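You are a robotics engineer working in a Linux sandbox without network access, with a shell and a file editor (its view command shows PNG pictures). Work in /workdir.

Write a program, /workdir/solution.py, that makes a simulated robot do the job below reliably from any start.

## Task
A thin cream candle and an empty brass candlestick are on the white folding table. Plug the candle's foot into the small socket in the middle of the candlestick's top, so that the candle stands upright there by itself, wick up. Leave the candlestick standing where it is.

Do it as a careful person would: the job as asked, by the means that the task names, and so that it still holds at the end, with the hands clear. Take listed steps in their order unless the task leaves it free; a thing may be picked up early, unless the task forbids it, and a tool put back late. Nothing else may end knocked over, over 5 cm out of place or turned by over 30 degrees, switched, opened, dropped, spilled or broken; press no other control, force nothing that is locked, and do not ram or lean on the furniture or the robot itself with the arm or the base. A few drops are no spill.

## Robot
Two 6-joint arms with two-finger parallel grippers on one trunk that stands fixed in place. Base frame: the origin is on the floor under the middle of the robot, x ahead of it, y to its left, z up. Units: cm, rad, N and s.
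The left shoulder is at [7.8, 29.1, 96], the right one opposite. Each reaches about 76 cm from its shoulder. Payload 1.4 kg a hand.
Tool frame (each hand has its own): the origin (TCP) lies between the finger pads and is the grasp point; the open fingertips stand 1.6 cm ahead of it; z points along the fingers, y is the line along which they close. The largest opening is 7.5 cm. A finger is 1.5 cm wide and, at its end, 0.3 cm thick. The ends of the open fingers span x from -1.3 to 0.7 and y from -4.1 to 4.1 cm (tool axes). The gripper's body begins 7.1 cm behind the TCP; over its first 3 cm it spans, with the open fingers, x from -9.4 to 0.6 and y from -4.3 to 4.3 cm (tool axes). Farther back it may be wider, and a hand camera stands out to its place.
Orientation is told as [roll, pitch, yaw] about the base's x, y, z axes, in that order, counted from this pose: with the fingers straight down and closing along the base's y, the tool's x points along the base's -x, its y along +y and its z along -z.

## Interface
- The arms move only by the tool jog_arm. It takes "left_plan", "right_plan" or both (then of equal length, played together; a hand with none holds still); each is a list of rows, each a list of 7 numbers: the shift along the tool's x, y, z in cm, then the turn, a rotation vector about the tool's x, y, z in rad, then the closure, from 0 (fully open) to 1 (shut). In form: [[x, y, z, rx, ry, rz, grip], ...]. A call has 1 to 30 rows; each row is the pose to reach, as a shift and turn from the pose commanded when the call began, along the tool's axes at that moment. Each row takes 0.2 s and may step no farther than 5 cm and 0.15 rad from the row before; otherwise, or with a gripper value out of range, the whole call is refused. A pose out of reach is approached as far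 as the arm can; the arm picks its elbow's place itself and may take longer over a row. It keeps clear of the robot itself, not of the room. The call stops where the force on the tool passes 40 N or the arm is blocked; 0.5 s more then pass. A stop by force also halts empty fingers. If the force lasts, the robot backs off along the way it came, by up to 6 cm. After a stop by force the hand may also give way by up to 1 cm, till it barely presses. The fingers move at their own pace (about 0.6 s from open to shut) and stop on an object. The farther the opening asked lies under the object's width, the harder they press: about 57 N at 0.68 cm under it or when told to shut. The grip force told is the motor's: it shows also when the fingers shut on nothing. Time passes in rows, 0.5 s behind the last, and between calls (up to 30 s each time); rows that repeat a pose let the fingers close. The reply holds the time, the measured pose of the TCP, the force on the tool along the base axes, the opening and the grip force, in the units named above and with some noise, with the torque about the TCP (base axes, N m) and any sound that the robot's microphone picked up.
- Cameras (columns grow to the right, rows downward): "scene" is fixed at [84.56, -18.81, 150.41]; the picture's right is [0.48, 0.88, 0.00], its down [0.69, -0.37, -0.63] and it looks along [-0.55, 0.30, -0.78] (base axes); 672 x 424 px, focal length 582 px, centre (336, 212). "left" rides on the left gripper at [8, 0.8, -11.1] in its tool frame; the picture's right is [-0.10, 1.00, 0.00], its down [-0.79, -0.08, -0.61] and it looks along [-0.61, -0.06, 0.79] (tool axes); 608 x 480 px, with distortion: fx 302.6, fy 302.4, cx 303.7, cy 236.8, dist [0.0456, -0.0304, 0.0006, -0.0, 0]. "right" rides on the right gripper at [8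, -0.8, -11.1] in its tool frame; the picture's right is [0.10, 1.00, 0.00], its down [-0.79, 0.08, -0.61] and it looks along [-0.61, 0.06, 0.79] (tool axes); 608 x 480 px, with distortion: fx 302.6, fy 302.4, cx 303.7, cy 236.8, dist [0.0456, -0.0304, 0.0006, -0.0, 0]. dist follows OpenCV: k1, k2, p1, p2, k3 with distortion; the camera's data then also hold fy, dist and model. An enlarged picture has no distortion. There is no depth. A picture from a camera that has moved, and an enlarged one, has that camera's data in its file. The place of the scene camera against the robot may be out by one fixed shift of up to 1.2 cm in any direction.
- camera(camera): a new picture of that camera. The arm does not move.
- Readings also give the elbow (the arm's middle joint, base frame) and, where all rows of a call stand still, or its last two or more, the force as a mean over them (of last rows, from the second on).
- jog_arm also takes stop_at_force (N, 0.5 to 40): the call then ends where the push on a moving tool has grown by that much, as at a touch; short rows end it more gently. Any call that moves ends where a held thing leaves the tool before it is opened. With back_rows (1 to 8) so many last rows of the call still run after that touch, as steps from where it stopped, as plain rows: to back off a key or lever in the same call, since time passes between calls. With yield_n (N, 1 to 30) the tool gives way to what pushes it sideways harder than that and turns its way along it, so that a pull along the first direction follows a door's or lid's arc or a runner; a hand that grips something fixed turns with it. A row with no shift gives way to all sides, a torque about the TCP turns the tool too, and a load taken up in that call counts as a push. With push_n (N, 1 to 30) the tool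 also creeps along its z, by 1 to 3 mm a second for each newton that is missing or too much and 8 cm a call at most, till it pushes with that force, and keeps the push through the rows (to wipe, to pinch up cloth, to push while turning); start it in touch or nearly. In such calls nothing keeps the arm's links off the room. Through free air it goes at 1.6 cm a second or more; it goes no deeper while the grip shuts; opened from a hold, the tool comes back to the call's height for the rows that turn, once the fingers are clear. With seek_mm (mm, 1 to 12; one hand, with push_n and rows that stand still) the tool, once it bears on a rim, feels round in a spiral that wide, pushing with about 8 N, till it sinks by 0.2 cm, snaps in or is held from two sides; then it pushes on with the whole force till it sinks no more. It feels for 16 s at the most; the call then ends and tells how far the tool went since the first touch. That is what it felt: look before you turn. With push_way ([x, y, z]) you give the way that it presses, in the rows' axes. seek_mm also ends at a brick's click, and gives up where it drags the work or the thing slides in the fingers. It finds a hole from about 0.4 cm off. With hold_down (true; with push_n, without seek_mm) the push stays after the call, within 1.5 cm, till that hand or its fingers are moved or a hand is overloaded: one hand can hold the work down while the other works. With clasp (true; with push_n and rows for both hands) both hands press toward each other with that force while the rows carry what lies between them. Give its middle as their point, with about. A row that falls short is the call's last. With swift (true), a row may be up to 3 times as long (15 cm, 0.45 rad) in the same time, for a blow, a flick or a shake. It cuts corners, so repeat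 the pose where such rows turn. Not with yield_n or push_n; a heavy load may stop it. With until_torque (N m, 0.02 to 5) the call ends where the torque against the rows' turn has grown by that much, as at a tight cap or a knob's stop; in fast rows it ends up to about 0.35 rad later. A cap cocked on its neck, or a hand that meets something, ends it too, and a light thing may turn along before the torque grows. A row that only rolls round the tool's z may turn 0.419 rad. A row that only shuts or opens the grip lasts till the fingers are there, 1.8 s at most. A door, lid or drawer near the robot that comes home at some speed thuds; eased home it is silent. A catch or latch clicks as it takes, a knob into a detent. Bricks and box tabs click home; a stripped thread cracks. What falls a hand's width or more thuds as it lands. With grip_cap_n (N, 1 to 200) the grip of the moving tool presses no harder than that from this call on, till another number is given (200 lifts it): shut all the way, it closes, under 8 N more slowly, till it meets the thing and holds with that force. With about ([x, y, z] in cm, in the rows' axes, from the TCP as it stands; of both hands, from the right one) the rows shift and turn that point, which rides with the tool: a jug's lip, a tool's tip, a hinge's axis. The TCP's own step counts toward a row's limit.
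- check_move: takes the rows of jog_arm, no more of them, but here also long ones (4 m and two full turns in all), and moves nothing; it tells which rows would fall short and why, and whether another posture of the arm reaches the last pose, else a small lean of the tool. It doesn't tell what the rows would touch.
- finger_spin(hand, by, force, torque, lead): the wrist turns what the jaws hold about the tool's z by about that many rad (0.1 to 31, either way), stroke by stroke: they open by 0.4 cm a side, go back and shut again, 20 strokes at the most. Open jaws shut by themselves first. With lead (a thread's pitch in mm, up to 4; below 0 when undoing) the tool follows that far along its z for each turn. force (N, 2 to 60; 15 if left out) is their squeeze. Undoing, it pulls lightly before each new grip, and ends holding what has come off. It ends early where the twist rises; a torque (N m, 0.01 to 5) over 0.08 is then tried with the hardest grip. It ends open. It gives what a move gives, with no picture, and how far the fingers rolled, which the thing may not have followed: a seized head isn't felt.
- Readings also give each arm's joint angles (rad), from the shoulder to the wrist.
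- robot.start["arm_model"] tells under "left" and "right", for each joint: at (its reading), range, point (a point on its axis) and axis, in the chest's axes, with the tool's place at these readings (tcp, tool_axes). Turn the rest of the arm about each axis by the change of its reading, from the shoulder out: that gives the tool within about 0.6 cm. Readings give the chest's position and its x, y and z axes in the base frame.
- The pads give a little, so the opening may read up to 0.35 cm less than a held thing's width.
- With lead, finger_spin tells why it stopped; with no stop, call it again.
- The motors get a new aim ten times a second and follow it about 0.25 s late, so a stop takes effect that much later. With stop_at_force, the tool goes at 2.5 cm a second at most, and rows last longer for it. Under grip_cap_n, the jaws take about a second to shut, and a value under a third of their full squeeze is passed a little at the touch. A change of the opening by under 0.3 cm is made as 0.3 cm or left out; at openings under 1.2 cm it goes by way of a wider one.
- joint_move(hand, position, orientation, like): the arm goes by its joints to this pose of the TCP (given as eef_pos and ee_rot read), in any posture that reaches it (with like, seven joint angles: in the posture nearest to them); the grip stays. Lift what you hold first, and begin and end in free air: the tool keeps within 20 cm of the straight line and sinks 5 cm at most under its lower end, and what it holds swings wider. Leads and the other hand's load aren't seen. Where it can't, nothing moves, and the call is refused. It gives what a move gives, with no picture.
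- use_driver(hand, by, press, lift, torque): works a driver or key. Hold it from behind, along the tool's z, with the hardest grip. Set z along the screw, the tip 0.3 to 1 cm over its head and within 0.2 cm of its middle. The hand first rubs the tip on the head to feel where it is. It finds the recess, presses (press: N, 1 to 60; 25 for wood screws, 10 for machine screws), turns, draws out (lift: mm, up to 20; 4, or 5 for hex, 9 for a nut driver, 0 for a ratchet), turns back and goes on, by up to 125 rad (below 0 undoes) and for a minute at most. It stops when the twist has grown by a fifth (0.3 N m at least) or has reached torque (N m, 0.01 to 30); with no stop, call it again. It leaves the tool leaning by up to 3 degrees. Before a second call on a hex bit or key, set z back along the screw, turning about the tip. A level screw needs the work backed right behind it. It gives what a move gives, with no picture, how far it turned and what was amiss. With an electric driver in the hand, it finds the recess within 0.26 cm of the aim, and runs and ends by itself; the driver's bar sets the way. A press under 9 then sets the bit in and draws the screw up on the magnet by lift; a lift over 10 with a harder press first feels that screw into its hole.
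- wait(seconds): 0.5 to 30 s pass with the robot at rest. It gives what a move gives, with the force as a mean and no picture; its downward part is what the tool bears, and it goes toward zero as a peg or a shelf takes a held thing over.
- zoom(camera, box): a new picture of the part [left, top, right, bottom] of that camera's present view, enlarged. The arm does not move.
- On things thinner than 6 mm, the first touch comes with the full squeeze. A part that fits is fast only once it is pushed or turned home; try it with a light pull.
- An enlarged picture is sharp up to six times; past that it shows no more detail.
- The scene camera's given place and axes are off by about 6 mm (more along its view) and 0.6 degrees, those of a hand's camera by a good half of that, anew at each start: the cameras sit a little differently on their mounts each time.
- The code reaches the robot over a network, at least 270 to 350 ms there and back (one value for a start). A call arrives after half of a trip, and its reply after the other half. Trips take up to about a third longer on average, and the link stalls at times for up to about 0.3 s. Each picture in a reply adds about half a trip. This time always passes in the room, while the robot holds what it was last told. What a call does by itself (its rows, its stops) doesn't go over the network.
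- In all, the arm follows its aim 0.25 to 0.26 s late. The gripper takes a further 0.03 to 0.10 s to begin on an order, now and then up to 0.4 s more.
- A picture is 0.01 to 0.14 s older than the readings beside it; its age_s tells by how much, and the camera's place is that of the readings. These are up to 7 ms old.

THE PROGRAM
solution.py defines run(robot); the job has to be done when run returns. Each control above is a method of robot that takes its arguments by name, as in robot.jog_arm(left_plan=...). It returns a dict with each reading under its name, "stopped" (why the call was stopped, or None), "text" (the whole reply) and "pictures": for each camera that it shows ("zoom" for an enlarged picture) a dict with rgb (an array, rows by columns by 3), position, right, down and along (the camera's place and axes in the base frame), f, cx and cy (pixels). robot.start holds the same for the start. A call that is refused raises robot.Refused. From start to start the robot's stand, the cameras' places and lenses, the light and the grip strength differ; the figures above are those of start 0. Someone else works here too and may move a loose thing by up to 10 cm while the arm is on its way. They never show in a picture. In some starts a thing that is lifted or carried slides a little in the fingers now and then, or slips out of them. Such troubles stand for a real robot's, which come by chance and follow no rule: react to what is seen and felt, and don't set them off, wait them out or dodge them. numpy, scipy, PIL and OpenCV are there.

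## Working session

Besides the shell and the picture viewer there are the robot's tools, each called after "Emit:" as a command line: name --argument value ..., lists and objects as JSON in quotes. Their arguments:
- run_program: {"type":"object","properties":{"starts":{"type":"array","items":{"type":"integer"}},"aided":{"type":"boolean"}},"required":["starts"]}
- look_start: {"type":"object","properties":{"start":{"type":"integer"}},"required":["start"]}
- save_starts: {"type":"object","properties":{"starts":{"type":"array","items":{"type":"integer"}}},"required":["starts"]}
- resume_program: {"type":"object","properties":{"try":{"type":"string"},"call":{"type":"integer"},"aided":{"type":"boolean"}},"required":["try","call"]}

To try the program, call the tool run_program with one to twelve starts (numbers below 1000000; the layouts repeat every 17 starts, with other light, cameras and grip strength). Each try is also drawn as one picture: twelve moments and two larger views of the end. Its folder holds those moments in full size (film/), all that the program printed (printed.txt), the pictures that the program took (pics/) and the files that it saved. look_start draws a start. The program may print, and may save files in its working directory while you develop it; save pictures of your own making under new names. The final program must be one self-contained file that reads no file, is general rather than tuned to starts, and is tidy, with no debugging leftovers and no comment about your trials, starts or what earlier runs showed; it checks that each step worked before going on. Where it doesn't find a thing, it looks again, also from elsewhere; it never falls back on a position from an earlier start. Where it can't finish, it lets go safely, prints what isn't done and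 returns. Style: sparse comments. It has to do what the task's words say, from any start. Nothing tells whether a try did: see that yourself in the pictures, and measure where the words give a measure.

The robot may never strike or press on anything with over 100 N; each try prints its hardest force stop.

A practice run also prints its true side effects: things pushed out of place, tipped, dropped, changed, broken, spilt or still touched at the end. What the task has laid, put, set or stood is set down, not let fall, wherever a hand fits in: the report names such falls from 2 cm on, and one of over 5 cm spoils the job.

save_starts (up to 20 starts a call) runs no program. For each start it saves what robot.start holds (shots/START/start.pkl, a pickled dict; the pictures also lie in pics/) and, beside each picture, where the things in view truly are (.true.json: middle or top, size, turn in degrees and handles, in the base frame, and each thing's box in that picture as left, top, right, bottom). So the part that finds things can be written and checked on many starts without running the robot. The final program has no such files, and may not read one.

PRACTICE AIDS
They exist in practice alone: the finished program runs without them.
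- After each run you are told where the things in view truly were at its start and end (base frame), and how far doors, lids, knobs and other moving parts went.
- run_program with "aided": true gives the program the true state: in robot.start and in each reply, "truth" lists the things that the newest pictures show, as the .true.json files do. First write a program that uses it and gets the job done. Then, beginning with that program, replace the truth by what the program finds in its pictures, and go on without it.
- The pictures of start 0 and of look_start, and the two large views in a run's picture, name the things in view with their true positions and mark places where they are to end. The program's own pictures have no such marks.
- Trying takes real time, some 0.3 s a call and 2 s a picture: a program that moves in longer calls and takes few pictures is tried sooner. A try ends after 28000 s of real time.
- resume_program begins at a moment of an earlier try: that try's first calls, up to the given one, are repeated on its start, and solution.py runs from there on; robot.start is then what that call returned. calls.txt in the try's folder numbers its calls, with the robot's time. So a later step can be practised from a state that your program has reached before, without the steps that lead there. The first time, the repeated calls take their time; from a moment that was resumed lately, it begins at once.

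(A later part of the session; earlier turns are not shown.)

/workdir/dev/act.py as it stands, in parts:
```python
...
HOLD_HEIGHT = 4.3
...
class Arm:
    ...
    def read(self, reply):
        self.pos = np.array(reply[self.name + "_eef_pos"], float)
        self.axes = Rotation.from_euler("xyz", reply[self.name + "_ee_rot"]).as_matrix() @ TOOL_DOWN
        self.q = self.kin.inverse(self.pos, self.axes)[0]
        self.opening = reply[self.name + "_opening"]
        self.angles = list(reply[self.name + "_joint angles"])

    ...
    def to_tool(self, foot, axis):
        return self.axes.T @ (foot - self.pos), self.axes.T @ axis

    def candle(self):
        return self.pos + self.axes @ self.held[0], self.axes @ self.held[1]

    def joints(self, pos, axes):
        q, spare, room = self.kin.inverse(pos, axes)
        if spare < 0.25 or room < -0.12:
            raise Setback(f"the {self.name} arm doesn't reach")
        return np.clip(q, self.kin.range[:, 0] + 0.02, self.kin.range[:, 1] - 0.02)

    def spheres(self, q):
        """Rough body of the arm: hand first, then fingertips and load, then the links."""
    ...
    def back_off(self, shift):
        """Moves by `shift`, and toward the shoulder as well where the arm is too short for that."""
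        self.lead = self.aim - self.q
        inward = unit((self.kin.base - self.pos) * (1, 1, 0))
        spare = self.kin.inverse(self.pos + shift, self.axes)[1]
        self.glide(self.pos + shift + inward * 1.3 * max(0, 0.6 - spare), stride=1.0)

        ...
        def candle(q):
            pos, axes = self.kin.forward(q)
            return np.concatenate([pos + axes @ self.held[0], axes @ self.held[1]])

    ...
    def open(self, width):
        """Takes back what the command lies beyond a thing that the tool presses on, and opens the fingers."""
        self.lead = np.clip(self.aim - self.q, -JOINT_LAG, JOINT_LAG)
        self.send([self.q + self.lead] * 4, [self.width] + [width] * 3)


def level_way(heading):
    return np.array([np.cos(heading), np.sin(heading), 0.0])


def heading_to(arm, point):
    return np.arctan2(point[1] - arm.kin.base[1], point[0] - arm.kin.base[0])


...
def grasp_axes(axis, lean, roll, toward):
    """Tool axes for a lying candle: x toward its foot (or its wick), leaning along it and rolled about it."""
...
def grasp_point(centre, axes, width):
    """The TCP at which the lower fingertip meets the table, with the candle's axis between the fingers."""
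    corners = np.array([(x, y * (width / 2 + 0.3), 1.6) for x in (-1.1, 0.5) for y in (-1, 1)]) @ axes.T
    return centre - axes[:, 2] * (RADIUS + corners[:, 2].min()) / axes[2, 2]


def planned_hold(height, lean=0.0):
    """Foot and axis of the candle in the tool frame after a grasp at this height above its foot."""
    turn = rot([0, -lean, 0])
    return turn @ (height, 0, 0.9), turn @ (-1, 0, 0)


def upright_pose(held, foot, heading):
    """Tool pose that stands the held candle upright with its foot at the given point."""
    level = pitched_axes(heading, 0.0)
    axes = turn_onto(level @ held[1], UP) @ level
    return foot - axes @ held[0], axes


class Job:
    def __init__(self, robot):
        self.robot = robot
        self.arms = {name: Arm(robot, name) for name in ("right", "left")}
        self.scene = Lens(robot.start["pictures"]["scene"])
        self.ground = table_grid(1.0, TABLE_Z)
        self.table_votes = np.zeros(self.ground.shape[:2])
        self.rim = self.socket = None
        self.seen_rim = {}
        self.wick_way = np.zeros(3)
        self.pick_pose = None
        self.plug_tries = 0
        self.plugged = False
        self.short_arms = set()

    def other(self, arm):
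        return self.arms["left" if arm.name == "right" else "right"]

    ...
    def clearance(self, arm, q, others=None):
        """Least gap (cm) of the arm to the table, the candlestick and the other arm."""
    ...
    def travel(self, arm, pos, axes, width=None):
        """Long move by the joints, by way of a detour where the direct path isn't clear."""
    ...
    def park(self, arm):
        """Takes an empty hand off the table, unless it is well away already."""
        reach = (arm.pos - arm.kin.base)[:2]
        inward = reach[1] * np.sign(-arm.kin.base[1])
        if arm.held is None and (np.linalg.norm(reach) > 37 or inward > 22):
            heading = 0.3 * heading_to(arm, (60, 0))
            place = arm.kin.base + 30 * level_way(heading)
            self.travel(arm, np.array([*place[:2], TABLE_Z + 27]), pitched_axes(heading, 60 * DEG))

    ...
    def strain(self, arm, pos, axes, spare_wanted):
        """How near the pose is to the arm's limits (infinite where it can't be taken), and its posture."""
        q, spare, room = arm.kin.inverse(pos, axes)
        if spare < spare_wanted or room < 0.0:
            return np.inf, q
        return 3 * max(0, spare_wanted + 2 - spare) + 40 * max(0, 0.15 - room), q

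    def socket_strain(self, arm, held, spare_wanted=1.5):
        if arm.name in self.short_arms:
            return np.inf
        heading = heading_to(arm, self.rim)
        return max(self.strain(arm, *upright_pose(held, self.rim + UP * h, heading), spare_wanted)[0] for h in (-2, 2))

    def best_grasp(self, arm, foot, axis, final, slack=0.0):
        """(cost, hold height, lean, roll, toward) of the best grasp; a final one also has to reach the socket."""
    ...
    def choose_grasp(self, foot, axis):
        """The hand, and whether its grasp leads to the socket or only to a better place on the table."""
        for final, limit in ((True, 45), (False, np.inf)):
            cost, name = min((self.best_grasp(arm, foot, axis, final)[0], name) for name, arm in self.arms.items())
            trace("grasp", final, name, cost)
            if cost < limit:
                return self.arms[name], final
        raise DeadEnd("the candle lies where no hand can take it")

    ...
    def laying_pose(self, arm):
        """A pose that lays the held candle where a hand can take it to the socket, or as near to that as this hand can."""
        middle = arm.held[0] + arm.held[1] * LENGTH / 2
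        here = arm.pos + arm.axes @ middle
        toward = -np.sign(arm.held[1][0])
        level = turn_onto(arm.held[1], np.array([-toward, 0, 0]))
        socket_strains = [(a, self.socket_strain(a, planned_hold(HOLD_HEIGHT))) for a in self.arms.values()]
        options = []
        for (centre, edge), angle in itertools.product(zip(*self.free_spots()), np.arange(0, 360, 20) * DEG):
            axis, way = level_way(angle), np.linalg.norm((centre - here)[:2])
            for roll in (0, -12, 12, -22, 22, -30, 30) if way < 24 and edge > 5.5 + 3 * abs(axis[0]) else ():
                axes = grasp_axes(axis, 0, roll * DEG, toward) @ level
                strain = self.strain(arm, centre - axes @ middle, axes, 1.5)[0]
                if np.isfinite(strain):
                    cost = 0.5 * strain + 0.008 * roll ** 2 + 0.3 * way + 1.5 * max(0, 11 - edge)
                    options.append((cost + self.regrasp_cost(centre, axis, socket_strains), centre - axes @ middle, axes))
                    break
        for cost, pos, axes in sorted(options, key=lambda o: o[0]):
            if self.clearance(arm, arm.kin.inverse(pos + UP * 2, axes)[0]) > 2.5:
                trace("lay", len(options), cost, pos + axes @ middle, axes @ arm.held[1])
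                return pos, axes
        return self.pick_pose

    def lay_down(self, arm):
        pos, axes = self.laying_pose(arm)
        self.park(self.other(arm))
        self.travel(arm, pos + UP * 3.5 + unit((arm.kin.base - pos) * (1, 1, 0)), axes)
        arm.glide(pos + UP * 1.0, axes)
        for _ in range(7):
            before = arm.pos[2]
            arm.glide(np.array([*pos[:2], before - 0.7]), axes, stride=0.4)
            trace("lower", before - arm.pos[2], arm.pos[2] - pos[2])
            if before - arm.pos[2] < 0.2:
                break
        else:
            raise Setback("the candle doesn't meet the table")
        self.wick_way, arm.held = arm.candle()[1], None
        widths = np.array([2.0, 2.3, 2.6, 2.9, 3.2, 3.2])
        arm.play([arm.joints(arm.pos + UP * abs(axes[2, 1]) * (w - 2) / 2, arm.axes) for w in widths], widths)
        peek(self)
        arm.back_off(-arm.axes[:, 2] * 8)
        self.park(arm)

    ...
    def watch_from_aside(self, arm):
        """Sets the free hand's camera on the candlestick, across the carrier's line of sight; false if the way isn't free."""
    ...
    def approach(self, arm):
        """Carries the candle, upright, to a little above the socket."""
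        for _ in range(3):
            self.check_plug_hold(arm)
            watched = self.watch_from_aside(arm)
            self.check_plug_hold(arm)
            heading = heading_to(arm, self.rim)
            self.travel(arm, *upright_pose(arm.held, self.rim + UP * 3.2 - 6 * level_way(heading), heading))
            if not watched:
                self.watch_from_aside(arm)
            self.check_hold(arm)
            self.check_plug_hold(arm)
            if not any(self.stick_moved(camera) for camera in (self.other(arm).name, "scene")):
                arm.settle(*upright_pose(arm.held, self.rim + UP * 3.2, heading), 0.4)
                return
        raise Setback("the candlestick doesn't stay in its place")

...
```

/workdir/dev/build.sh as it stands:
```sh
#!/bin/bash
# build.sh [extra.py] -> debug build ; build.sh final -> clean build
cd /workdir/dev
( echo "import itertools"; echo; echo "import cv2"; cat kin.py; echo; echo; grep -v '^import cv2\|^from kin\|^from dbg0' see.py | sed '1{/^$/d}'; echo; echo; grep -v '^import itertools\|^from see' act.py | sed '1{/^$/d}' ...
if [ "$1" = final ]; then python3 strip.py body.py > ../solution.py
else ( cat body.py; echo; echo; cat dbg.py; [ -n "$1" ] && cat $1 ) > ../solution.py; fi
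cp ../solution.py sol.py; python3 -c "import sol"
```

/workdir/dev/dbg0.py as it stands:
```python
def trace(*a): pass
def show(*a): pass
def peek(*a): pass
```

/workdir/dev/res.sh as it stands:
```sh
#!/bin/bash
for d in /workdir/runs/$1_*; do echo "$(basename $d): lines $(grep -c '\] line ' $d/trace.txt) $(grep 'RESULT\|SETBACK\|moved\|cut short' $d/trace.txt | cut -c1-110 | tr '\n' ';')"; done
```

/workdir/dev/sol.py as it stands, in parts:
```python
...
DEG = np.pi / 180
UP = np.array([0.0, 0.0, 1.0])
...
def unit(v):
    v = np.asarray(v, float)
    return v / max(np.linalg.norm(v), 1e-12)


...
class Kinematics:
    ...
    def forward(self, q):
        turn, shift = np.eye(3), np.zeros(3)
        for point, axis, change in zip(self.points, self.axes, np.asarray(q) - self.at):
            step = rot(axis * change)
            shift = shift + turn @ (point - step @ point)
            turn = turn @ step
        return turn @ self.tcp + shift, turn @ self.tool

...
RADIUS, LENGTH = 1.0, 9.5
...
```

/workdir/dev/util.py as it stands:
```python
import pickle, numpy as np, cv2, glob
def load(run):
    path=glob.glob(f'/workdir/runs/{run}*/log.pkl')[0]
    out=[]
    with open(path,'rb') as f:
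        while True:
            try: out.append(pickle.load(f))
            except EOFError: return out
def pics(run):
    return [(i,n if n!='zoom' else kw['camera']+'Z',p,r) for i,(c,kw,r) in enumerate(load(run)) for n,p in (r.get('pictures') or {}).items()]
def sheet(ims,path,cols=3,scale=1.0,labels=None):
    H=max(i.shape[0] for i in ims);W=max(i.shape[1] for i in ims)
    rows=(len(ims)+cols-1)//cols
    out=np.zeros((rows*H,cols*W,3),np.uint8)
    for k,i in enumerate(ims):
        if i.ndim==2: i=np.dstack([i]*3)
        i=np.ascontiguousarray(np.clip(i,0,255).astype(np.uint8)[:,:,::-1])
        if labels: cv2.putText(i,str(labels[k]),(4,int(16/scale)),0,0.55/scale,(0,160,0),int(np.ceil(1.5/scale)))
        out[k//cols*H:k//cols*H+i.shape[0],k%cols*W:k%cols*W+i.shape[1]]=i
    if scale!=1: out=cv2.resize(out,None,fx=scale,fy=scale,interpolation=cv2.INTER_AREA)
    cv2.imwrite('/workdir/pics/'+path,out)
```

View /workdir/runs/022_start46/film.png

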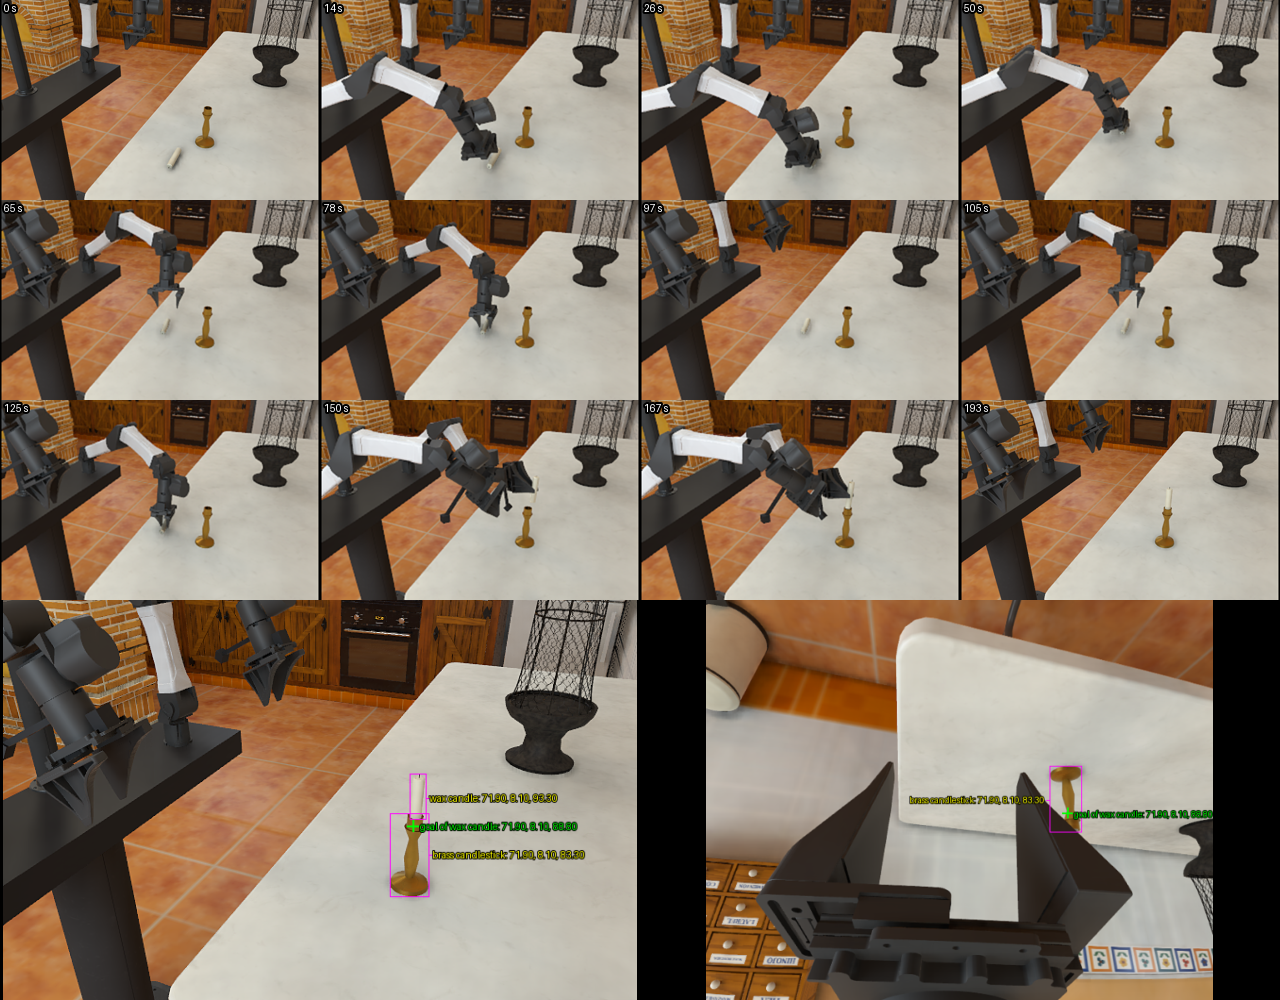

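```bash
cd /workdir/dev; cat > t_38.py <<'E'
from act import *
from util import *
import glob
class R: pass
for d in sorted(glob.glob('/workdir/runs/02[12]_*')):
    r=R(); r.start=pickle.load(open(d+'/log.pkl','rb'))[2]
    job=Job(r); a,b=job.arms['right'],job.arms['left']
    print(d[-11:],a.pos.round(0),b.pos.round(0),round(job.clearance(a,a.q,b.spheres(b.q)),1), np.round(r.start['right_ee_rot'],1),np.round(r.start['left_ee_rot'],1), np.round(r.start['pictures']['scene']['position']))
E
python3 t_38.py
```

```text
021_start21 [ 25. -11. 103.] [ 25.  11. 103.] 6.2 [0. 0. 0.] [-0.  0.  0.] [ 95.  23. 140.]
021_start22 [ 25. -12. 103.] [ 30.  15. 103.] 10.8 [ 0. -0.  0.] [-0.  0.  0.] [ 80. -34. 151.]
021_start23 [ 25. -10. 103.] [ 25.  10. 103.] 4.8 [-0. -0.  0.] [ 0. -0. -0.] [ 98.  19. 150.]
021_start24 [ 26. -10. 103.] [ 28.  19. 103.] 12.5 [-0. -0.  0.] [-0.  0. -0.] [ 84. -22. 153.]
021_start25 [ 25. -12. 103.] [ 26.   9. 103.] 5.0 [-0. -0.  0.] [ 0. -0. -0.] [103.  -8. 137.]
021_start26 [ 25. -11. 103.] [ 30.  15. 103.] 10.9 [ 0. -0.  0.] [-0.  0. -0.] [ 98. -32. 135.]
021_start27 [ 26. -46. 103.] [ 29.  16. 103.] 27.3 [-0.  0. -0.] [ 0.  0. -0.] [ 14. -58. 157.]
021_start28 [ 40. -30.  88.] [ 25.  11. 103.] 13.2 [-0. -0.  0.] [ 0. -0. -0.] [104.  -9. 150.]
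021_start29 [ 26. -10. 103.] [ 29.  15. 103.] 9.4 [ 0. -0.  0.] [-0.  0. -0.] [104. -22. 141.]
021_start30 [ 39. -30.  88.] [ 30.  15. 103.] 13.2 [-0.  0.  0.] [-0. -0. -0.] [ 26.  37. 153.]
021_start31 [ 30. -15. 103.] [ 25.  10. 103.] 8.5 [0. 0. 0.] [ 0.  0. -0.] [ 93. -49. 135.]
021_start32 [ 26.  -9. 103.] [ 29.  16. 103.] 9.5 [ 0. -0.  0.] [ 0.  0. -0.] [108. -13. 133.]
022_start21 [ 25. -11. 103.] [ 25.  11. 103.] 6.2 [0. 0. 0.] [-0.  0.  0.] [ 95.  23. 140.]
022_start23 [ 25. -10. 103.] [ 25.  10. 103.] 4.8 [-0. -0.  0.] [ 0. -0. -0.] [ 98.  19. 150.]
022_start27 [ 26. -46. 103.] [ 29.  16. 103.] 27.3 [-0.  0. -0.] [ 0.  0. -0.] [ 14. -58. 157.]
022_start33 [ 26.  -8. 103.] [ 30.  15. 103.] 7.2 [-0. -0.  0.] [ 0. -0.  0.] [101. -13. 143.]
022_start34 [ 26. -46. 103.] [ 25.  11. 103.] 27.4 [-0.  0. -0.] [ 0. -0. -0.] [  4. -70. 190.]
022_start35 [ 26.  -8. 103.] [ 25.  10. 103.] 2.3 [ 0. -0.  0.] [-0.  0. -0.] [ 95.  26. 145.]
022_start36 [ 25. -10. 103.] [ 26.  10. 103.] 4.1 [-0. -0.  0.] [ 0. -0. -0.] [ 92. -46. 136.]
022_start37 [ 26. -10. 103.] [ 25.  12. 103.] 5.7 [-0. -0.  0.] [ 0. -0.  0.] [ 99.  -0. 147.]
022_start38 [ 25. -10. 103.] [ 26.   9. 103.] 3.3 [ 0. -0.  0.] [ 0. -0. -0.] [ 94. -24. 141.]
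022_start40 [ 26. -46. 103.] [ 26.   9. 103.] 27.5 [-0.  0. -0.] [-0.  0. -0.] [108. -16. 155.]
022_start44 [ 26. -46. 103.] [ 26.   9. 103.] 27.4 [-0.  0. -0.] [ 0.  0. -0.] [110. -37. 150.]
022_start46 [ 26. -46. 102.] [ 31.  30. 103.] 27.2 [-0.  0.  0.] [-0. -0. -0.] [ 90. -75. 139.]
```

```bash
cd /workdir/dev; python3 - <<'E'
s=open('act.py').read()
def rep(a,b):
    global s
    assert s.count(a)==1,(s.count(a),a)
    s=s.replace(a,b)
rep('''        """Takes an empty hand off the table, unless it is well away already."""
        reach = (arm.pos - arm.kin.base)[:2]
        inward = reach[1] * np.sign(-arm.kin.base[1])
        if arm.held is None and (np.linalg.norm(reach) > 37 or inward > 22):
            heading = 0.3 * heading_to(arm, (60, 0))
            place = arm.kin.base + 30 * level_way(heading)
''','''        """Takes an empty hand off the table and to its own side, unless it is there already."""
        reach = (arm.pos - arm.kin.base)[:2]
        inward = reach[1] * np.sign(-arm.kin.base[1])
        if arm.held is None and (np.linalg.norm(reach) > 37 or inward > 9):
            heading = 0.3 * heading_to(arm, (60, 0))
            place = arm.kin.base + 30 * level_way(heading)
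''')
open('act.py','w').write(s)
E
cat > t_paths.py <<'E'
import act, glob, sys, collections
from act import *
from util import *
from multiprocessing import Pool
class R: pass
starts=[pickle.load(open(d+'/log.pkl','rb'))[2] for d in sorted(glob.glob('/workdir/runs/02[12]_*'))]
rec=[]
def tr(*a):
    if a[0]=='travel': rec.append((stage[0],a[1],round(float(a[3]),1),a[4]))
act.trace=tr
stage=['']
def put(arm,q): arm.q=q.copy(); arm.pos,arm.axes=arm.kin.forward(q)
def play(self,path,widths=None): put(self,path[-1]); return True
Arm.play=play
class F: pass
Job.stick_near=lambda self,c,t: F
Job.note_stick=lambda self,f: None
def one(seed):
    rng=np.random.default_rng(seed); rec.clear()
    r=R(); r.start=starts[seed%len(starts)]; job=Job(r)
    rim=np.array([(62,8),(67,8),(72,8),(67,13)][rng.integers(4)],float); c=rim+(-7,-13.8); ang=-90
    job.table_votes[:]=np.where(job.ground[...,0]>rim[0]-27,1,-3)
    d=level_way(rng.uniform(0,7))[:2]*rng.uniform(4,10); k=rng.integers(4)
    if k==1: c=c+d
    if k==2: rim=rim+d
    if k==3: c=rim+rng.normal(0,10,2)+(-8,0); ang=rng.uniform(0,360)
    job.rim=np.array([*rim,90.7]); axis=level_way(ang*DEG); foot=np.array([*c,77.])-axis*LENGTH/2
    seg=foot+axis*np.clip((job.rim-foot)@axis,0,LENGTH)
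    if np.linalg.norm((seg-job.rim)[:2])<4.6 or c[0]<rim[0]-24: return None
    info=(seed,int(k),rim.round().tolist(),c.round().tolist(),round(ang))
    try:
      for n in range(4):
        stage[0]='choose'; arm,final=job.choose_grasp(foot,axis)
        stage[0]='park'; job.park(job.other(arm))
        cost,*g=job.best_grasp(arm,foot,axis,final,0.8); axes=grasp_axes(axis,*g[1:]); p=grasp_point(foot+axis*g[0],axes,2.0)
        stage[0]='hover'; job.travel(arm,p-axes[:,2]*8,axes)
        put(arm,arm.joints(p,axes)); arm.held=arm.to_tool(foot,axis); job.pick_pose=(p,axes)
        arm.back_off(UP*3.5-axes[:,2])
        if final: break
        stage[0]='lay'; pos,axes=job.laying_pose(arm); job.travel(arm, pos + UP * 3.5 + unit((arm.kin.base - pos) * (1, 1, 0)), axes)
        put(arm,arm.joints(pos,axes)); foot,axis=arm.candle(); arm.held=None; arm.back_off(-axes[:,2]*8); stage[0]='park2'; job.park(arm)
      else: return info,'endless',list(rec),n
      stage[0]='watch'; w=job.watch_from_aside(arm); h=heading_to(arm,job.rim)
      stage[0]='stage'; job.travel(arm,*upright_pose(arm.held,job.rim+UP*3.2-6*level_way(h),h))
      if not w: stage[0]='watch2'; w=job.watch_from_aside(arm)
      put(arm,arm.joints(*upright_pose(arm.held,job.rim-UP*2,h))); arm.held=None; job.plugged=True
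      arm.back_off(UP * 0.5 - unit(arm.axes[:, 2] * (1, 1, 0)) * 9)
      stage[0]='end'
      for a in job.arms.values(): job.park(a)
      return info,'ok' if w else 'unwatched',list(rec),n
    except (Setback,DeadEnd) as e:
      return info,f'{stage[0]}: {e}',list(rec),n
with Pool() as p: res=[x for x in p.map(one,range(int(sys.argv[1]))) if x]
print(collections.Counter((r[0][1],r[1],r[3]) for r in res))
for r in res:
    low=[x for x in r[2] if x[2]<-0.5]
    if r[1]!='ok' or low: print(r[0],r[1],r[3],low)
E
time python3 t_paths.py 300
```

```text
Counter({(2, 'ok', 0): 60, (0, 'ok', 0): 56, (1, 'ok', 0): 43, (3, 'ok', 0): 32, (3, 'ok', 1): 23, (1, 'ok', 1): 14, (3, 'choose: the candle lies where no hand can take it', 0): 13, (2, 'ok', 1): 11, (1, 'choose: the candle lies where no hand can take it', 0): 5, (1, "watch2: the left arm doesn't reach", 0): 4, (2, 'endless', 3): 3, (2, "watch2: the left arm doesn't reach", 0): 3, (3, "stage: the left arm doesn't reach", 0): 2, (3, "watch2: the left arm doesn't reach", 0): 1})
(13, 3, [67.0, 13.0], [60.0, 26.0], 341) stage: the left arm doesn't reach 0 []
(22, 1, [67.0, 13.0], [61.0, 4.0], -90) watch2: the left arm doesn't reach 0 []
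(26, 1, [67.0, 13.0], [60.0, 4.0], -90) watch2: the left arm doesn't reach 0 []
(46, 3, [72.0, 8.0], [71.0, -4.0], 31) choose: the candle lies where no hand can take it 0 []
(51, 3, [67.0, 8.0], [72.0, 5.0], 78) choose: the candle lies where no hand can take it 0 []
(55, 3, [67.0, 13.0], [73.0, 1.0], 271) choose: the candle lies where no hand can take it 0 []
(78, 1, [72.0, 8.0], [72.0, -5.0], -90) choose: the candle lies where no hand can take it 0 []
(83, 1, [72.0, 8.0], [72.0, -3.0], -90) choose: the candle lies where no hand can take it 0 []
(84, 2, [80.0, 8.0], [65.0, -6.0], -90) endless 3 []
(86, 2, [70.0, 20.0], [60.0, -1.0], -90) watch2: the left arm doesn't reach 0 []
(91, 1, [72.0, 8.0], [74.0, -5.0], -90) choose: the candle lies where no hand can take it 0 []
(106, 3, [72.0, 8.0], [92.0, 13.0], 50) choose: the candle lies where no hand can take it 0 []
(109, 2, [80.0, 5.0], [65.0, -6.0], -90) endless 3 []
(117, 3, [62.0, 8.0], [69.0, 6.0], 109) choose: the candle lies where no hand can take it 0 []
(119, 3, [67.0, 8.0], [57.0, 9.0], 9) stage: the left arm doesn't reach 0 []
(122, 3, [67.0, 13.0], [69.0, 3.0], 182) choose: the candle lies where no hand can take it 0 []
(134, 3, [67.0, 13.0], [55.0, 7.0], 287) watch2: the left arm doesn't reach 0 []
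(166, 2, [70.0, 21.0], [60.0, -1.0], -90) watch2: the left arm doesn't reach 0 []
(170, 3, [67.0, 13.0], [87.0, 28.0], 350) choose: the candle lies where no hand can take it 0 []
(176, 3, [62.0, 8.0], [71.0, 2.0], 130) choose: the candle lies where no hand can take it 0 []
(183, 3, [67.0, 13.0], [72.0, 10.0], 269) choose: the candle lies where no hand can take it 0 []
(203, 3, [67.0, 8.0], [75.0, -1.0], 310) choose: the candle lies where no hand can take it 0 []
(204, 2, [78.0, 4.0], [65.0, -6.0], -90) endless 3 []
(221, 1, [67.0, 8.0], [58.0, 3.0], -90) watch2: the left arm doesn't reach 0 []
(236, 3, [72.0, 8.0], [86.0, 5.0], 215) choose: the candle lies where no hand can take it 0 []
(238, 1, [72.0, 8.0], [74.0, -9.0], -90) choose: the candle lies where no hand can take it 0 []
(258, 1, [72.0, 8.0], [73.0, -7.0], -90) choose: the candle lies where no hand can take it 0 []
(260, 3, [67.0, 13.0], [87.0, 9.0], 26) choose: the candle lies where no hand can take it 0 []
(263, 1, [67.0, 13.0], [63.0, 2.0], -90) watch2: the left arm doesn't reach 0 []
(282, 2, [70.0, 21.0], [60.0, -1.0], -90) watch2: the left arm doesn't reach 0 []
(287, 3, [67.0, 13.0], [74.0, 17.0], 340) choose: the candle lies where no hand can take it 0 []
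real	4m56.324s
user	9m16.636s
sys	0m0.217s
```

```bash
cd /workdir/dev; python3 - <<'E'
s=open('act.py').read()
def rep(a,b):
    global s
    assert s.count(a)==1,(s.count(a),a)
    s=s.replace(a,b)
rep('''        return max(self.strain(arm, *upright_pose(held, self.rim + UP * h, heading), spare_wanted)[0] for h in (-2, 2))
''','''        feet = self.rim - UP * 2, self.rim + UP * 2, self.before_socket(heading)
        return max(self.strain(arm, *upright_pose(held, foot, heading), spare_wanted)[0] for foot in feet)

    def before_socket(self, heading):
        return self.rim + UP * 3.2 - 6 * level_way(heading)

    def slack(self):
        """How much (cm) of the wanted spare reach is given up, once laying the candle elsewhere hasn't helped."""
        return np.clip(0.4 * (self.layings - 1), 0, 0.8)
''')
rep("upright_pose(arm.held, self.rim + UP * 3.2 - 6 * level_way(heading), heading)","upright_pose(arm.held, self.before_socket(heading), heading)")
rep("        self.plug_tries = 0\n","        self.plug_tries = self.layings = 0\n")
rep("for final, limit in ((True, 45), (False, np.inf)):","for final, limit in ((True, 45 + 40 * self.slack()), (False, np.inf)):")
rep("min((self.best_grasp(arm, foot, axis, final)[0], name)","min((self.best_grasp(arm, foot, axis, final, self.slack())[0], name)")
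rep("self.socket_strain(a, planned_hold(HOLD_HEIGHT)))","self.socket_strain(a, planned_hold(HOLD_HEIGHT), 1.5 - self.slack()))")
rep("        self.wick_way, arm.held = arm.candle()[1], None\n","        self.wick_way, arm.held = arm.candle()[1], None\n        self.layings += 1\n")
open('act.py','w').write(s)
s=open('t_paths.py').read()
rep("for n in range(4):","for n in range(6):")
rep("foot,axis=arm.candle(); arm.held=None;","foot,axis=arm.candle(); arm.held=None; job.layings+=1;")
rep("res=[x for x in p.map(one,range(int(sys.argv[1]))) if x]","res=[x for x in p.map(one,eval(sys.argv[1])) if x]")
open('t_paths.py','w').write(s)
E
time python3 t_paths.py "[13,22,26,84,86,109,119,134,166,204,221,263,282]+list(range(300,400))" | grep -v "no hand can take it 0"; ./build.sh
```

```text
Counter({(1, 'ok', 0): 25, (0, 'ok', 0): 24, (2, 'ok', 0): 17, (3, 'ok', 0): 11, (3, 'ok', 1): 6, (1, "watch2: the left arm doesn't reach", 0): 3, (2, "watch2: the left arm doesn't reach", 0): 3, (2, 'ok', 1): 3, (1, 'ok', 1): 3, (3, 'choose: the candle lies where no hand can take it', 0): 3, (3, "stage: the left arm doesn't reach", 0): 2, (2, 'endless', 5): 2, (2, 'ok', 3): 2, (3, "watch2: the left arm doesn't reach", 0): 1, (1, 'choose: the candle lies where no hand can take it', 0): 1})
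(13, 3, [67.0, 13.0], [60.0, 26.0], 341) stage: the left arm doesn't reach 0 []
(22, 1, [67.0, 13.0], [61.0, 4.0], -90) watch2: the left arm doesn't reach 0 []
(84, 2, [80.0, 8.0], [65.0, -6.0], -90) endless 5 []
(86, 2, [70.0, 20.0], [60.0, -1.0], -90) watch2: the left arm doesn't reach 0 []
(109, 2, [80.0, 5.0], [65.0, -6.0], -90) endless 5 []
(119, 3, [67.0, 8.0], [57.0, 9.0], 9) stage: the left arm doesn't reach 0 []
(134, 3, [67.0, 13.0], [55.0, 7.0], 287) watch2: the left arm doesn't reach 0 []
(166, 2, [70.0, 21.0], [60.0, -1.0], -90) watch2: the left arm doesn't reach 0 []
(221, 1, [67.0, 8.0], [58.0, 3.0], -90) watch2: the left arm doesn't reach 0 []
(263, 1, [67.0, 13.0], [63.0, 2.0], -90) watch2: the left arm doesn't reach 0 []
(282, 2, [70.0, 21.0], [60.0, -1.0], -90) watch2: the left arm doesn't reach 0 []
real	2m3.532s
user	3m58.862s
sys	0m0.204s
```

```bash
cd /workdir/dev; sed 's/    except (Setback,DeadEnd) as e:/    except (Setback,DeadEnd) as e:\n      import traceback; traceback.print_exc(limit=-4); print(np.round(g,2),arm.held,arm.q.round(2))/' t_paths.py > t_p2.py; python3 t_p2.py "[13,22]" 2>&1 | cut -c1-200
```

```text
Traceback (most recent call last):
  File "/workdir/dev/t_p2.py", line 47, in one
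    arm.back_off(UP * 0.5 - unit(arm.axes[:, 2] * (1, 1, 0)) * 9)
    ~~~~~~~~~~~~^^^^^^^^^^^^^^^^^^^^^^^^^^^^^^^^^^^^^^^^^^^^^^^^^
  File "/workdir/dev/act.py", line 170, in back_off
    self.glide(self.pos + shift + inward * 1.3 * max(0, 0.6 - spare), stride=1.0)
    ~~~~~~~~~~^^^^^^^^^^^^^^^^^^^^^^^^^^^^^^^^^^^^^^^^^^^^^^^^^^^^^^^^^^^^^^^^^^^
  File "/workdir/dev/act.py", line 155, in glide
    corners = [self.joints(self.pos + (pos - self.pos) * t, rot(turn * t) @ self.axes) for t in shares]
               ~~~~~~~~~~~^^^^^^^^^^^^^^^^^^^^^^^^^^^^^^^^^^^^^^^^^^^^^^^^^^^^^^^^^^^^
  File "/workdir/dev/act.py", line 68, in joints
    raise Setback(f"the {self.name} arm doesn't reach")
act.Setback: the left arm doesn't reach
Traceback (most recent call last):
  File "/workdir/dev/t_p2.py", line 47, in one
    arm.back_off(UP * 0.5 - unit(arm.axes[:, 2] * (1, 1, 0)) * 9)
    ~~~~~~~~~~~~^^^^^^^^^^^^^^^^^^^^^^^^^^^^^^^^^^^^^^^^^^^^^^^^^
  File "/workdir/dev/act.py", line 170, in back_off
    self.glide(self.pos + shift + inward * 1.3 * max(0, 0.6 - spare), stride=1.0)
    ~~~~~~~~~~^^^^^^^^^^^^^^^^^^^^^^^^^^^^^^^^^^^^^^^^^^^^^^^^^^^^^^^^^^^^^^^^^^^
  File "/workdir/dev/act.py", line 155, in glide
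    corners = [self.joints(self.pos + (pos - self.pos) * t, rot(turn * t) @ self.axes) for t in shares]
               ~~~~~~~~~~~^^^^^^^^^^^^^^^^^^^^^^^^^^^^^^^^^^^^^^^^^^^^^^^^^^^^^^^^^^^^
  File "/workdir/dev/act.py", line 68, in joints
    raise Setback(f"the {self.name} arm doesn't reach")
act.Setback: the left arm doesn't reach
[ 4.3  -0.26  0.    1.  ] None [ 0.27  0.95  1.8  -1.45  1.57 -0.  ]
[ 4.3  -0.26  0.35  1.  ] None [ 0.27  0.95  1.83 -1.46  1.57  0.  ]
Counter({(3, "stage: the left arm doesn't reach", 0): 1, (1, "watch2: the left arm doesn't reach", 0): 1})
(13, 3, [67.0, 13.0], [60.0, 26.0], 341) stage: the left arm doesn't reach 0 []
(22, 1, [67.0, 13.0], [61.0, 4.0], -90) watch2: the left arm doesn't reach 0 []
```

```bash
cd /workdir/dev; python3 - <<'E'
s=open('act.py').read()
def rep(a,b):
    global s
    assert s.count(a)==1,(s.count(a),a)
    s=s.replace(a,b)
rep("self.rim + UP * 2, self.before_socket(heading)","self.rim + UP * 2, self.rim - UP * 2 - 7 * level_way(heading)")
rep('''    def before_socket(self, heading):
        return self.rim + UP * 3.2 - 6 * level_way(heading)

''','')
rep("upright_pose(arm.held, self.before_socket(heading), heading)","upright_pose(arm.held, self.rim + UP * 3.2 - 6 * level_way(heading), heading)")
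open('act.py','w').write(s)
E
time python3 t_paths.py "[13,22,26,86,119,134,166,204,221,263,282]+list(range(400,520))" | grep -v "no hand can take it 0"; ./build.sh
```

```text
Counter({(0, 'ok', 0): 30, (2, 'ok', 0): 26, (1, 'ok', 0): 19, (3, 'ok', 0): 13, (3, 'ok', 1): 12, (1, 'ok', 1): 10, (2, 'ok', 1): 4, (2, 'ok', 3): 1, (3, 'choose: the candle lies where no hand can take it', 0): 1, (2, 'ok', 4): 1})
real	2m46.347s
user	5m0.173s
sys	0m0.194s
```

Emit:
run_program --starts '[38,39,41,42,43,45,47,48,49,50,51,52]'

```text
start 38: the program ran to its end; ended at 103 s after 71 calls; force stops 0; side effects: none; picture: runs/023_start38/film.png
truly, at the start (base frame, cm): wax candle middle [55.0, -5.8, 77.0], turned 0.0 degrees; brass candlestick middle [62.0, 8.0, 83.3], turned 0.0 degrees
truly, at the end (base frame, cm): wax candle middle [61.9, 8.0, 93.3], turned 108.0 degrees; brass candlestick middle [62.0, 8.0, 83.3], turned 0.0 degrees
Done: the candle stands in the candlestick.

start 39: the program ran to its end; ended at 140 s after 107 calls; force stops 0; side effects: none; picture: runs/023_start39/film.png
truly, at the start (base frame, cm): wax candle middle [60.0, -5.8, 77.0], turned 0.0 degrees; brass candlestick middle [67.0, 8.0, 83.3], turned 0.0 degrees
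truly, at the end (base frame, cm): wax candle middle [66.5, 7.7, 93.3], turned 63.0 degrees; brass candlestick middle [66.5, 7.8, 83.3], turned 8.0 degrees
Done: the candle stands in the candlestick.

start 41: the program ran to its end; ended at 127 s after 95 calls; force stops 0; side effects: none; picture: runs/023_start41/film.png
truly, at the start (base frame, cm): wax candle middle [60.0, -0.8, 77.0], turned 0.0 degrees; brass candlestick middle [67.0, 13.0, 83.3], turned 0.0 degrees
truly, at the end (base frame, cm): wax candle middle [67.0, 13.0, 93.3], turned 82.0 degrees; brass candlestick middle [67.0, 13.0, 83.3], turned 0.0 degrees
Done: the candle stands in the candlestick.

start 42: the program ran to its end; ended at 94 s after 62 calls; force stops 0; side effects: none; picture: runs/023_start42/film.png
truly, at the start (base frame, cm): wax candle middle [55.0, -5.8, 77.0], turned 0.0 degrees; brass candlestick middle [62.0, 8.0, 83.3], turned 0.0 degrees
truly, at the end (base frame, cm): wax candle middle [62.0, 8.0, 93.3], turned 107.0 degrees; brass candlestick middle [62.0, 8.0, 83.3], turned 0.0 degrees
Done: the candle stands in the candlestick.

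start 43: the program ran to its end; ended at 119 s after 83 calls; force stops 0; side effects: none; picture: runs/023_start43/film.png
truly, at the start (base frame, cm): wax candle middle [60.0, -5.8, 77.0], turned 0.0 degrees; brass candlestick middle [67.0, 8.0, 83.3], turned 0.0 degrees
truly, at the end (base frame, cm): wax candle middle [67.0, 8.0, 93.3], turned 90.0 degrees; brass candlestick middle [67.0, 8.0, 83.3], turned 0.0 degrees
Done: the candle stands in the candlestick.

start 45: the program ran to its end; ended at 146 s after 108 calls; force stops 0; side effects: none; picture: runs/023_start45/film.png
truly, at the start (base frame, cm): wax candle middle [60.0, -0.8, 77.0], turned 0.0 degrees; brass candlestick middle [67.0, 13.0, 83.3], turned 0.0 degrees
truly, at the end (base frame, cm): wax candle middle [67.0, 13.0, 93.3], turned 86.0 degrees; brass candlestick middle [67.0, 13.0, 83.3], turned 0.0 degrees
Done: the candle stands in the candlestick.

start 47: the program ran to its end; ended at 99 s after 69 calls; force stops 0; side effects: none; picture: runs/023_start47/film.png
truly, at the start (base frame, cm): wax candle middle [60.0, -0.8, 77.0], turned 0.0 degrees; brass candlestick middle [67.0, 13.0, 83.3], turned 0.0 degrees
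truly, at the end (base frame, cm): wax candle middle [67.0, 13.0, 93.3], turned 49.0 degrees; brass candlestick middle [67.0, 13.0, 83.3], turned 0.0 degrees
Done: the candle stands in the candlestick.

start 48: the program ran to its end; ended at 117 s after 82 calls; force stops 0; side effects: none; picture: runs/023_start48/film.png
truly, at the start (base frame, cm): wax candle middle [65.0, -5.8, 77.0], turned 0.0 degrees; brass candlestick middle [72.0, 8.0, 83.3], turned 0.0 degrees
truly, at the end (base frame, cm): wax candle middle [72.0, 8.0, 93.3], turned 102.0 degrees; brass candlestick middle [72.0, 8.0, 83.3], turned 0.0 degrees
Done: the candle stands in the candlestick.

start 49: the program ran to its end; ended at 105 s after 75 calls; force stops 0; side effects: none; picture: runs/023_start49/film.png
truly, at the start (base frame, cm): wax candle middle [60.0, -0.8, 77.0], turned 0.0 degrees; brass candlestick middle [67.0, 13.0, 83.3], turned 0.0 degrees
truly, at the end (base frame, cm): wax candle middle [67.0, 13.0, 93.3], turned 92.0 degrees; brass candlestick middle [67.0, 13.0, 83.3], turned 0.0 degrees
Done: the candle stands in the candlestick.

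start 50: the program ran to its end; ended at 156 s after 112 calls; force stops 0; side effects: none; picture: runs/023_start50/film.png
truly, at the start (base frame, cm): wax candle middle [60.0, -0.8, 77.0], turned 0.0 degrees; brass candlestick middle [67.0, 13.0, 83.3], turned 0.0 degrees
truly, at the end (base frame, cm): wax candle middle [66.9, 13.0, 93.3], turned 84.0 degrees; brass candlestick middle [67.0, 13.0, 83.3], turned 0.0 degrees
Done: the candle stands in the candlestick.

start 51: the program ran to its end; ended at 95 s after 67 calls; force stops 0; side effects: none; picture: runs/023_start51/film.png
truly, at the start (base frame, cm): wax candle middle [55.0, -5.8, 77.0], turned 0.0 degrees; brass candlestick middle [62.0, 8.0, 83.3], turned 0.0 degrees
truly, at the end (base frame, cm): wax candle middle [62.0, 8.0, 93.3], turned 148.0 degrees; brass candlestick middle [62.0, 8.0, 83.3], turned 0.0 degrees
Done: the candle stands in the candlestick.

start 52: the program ran to its end; ended at 121 s after 83 calls; force stops 0; side effects: none; picture: runs/023_start52/film.png
truly, at the start (base frame, cm): wax candle middle [60.0, -5.8, 77.0], turned 0.0 degrees; brass candlestick middle [67.0, 8.0, 83.3], turned 0.0 degrees
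truly, at the end (base frame, cm): wax candle middle [67.0, 8.0, 93.3], turned 97.0 degrees; brass candlestick middle [67.0, 8.0, 83.3], turned 0.0 degrees
Done: the candle stands in the candlestick.
```

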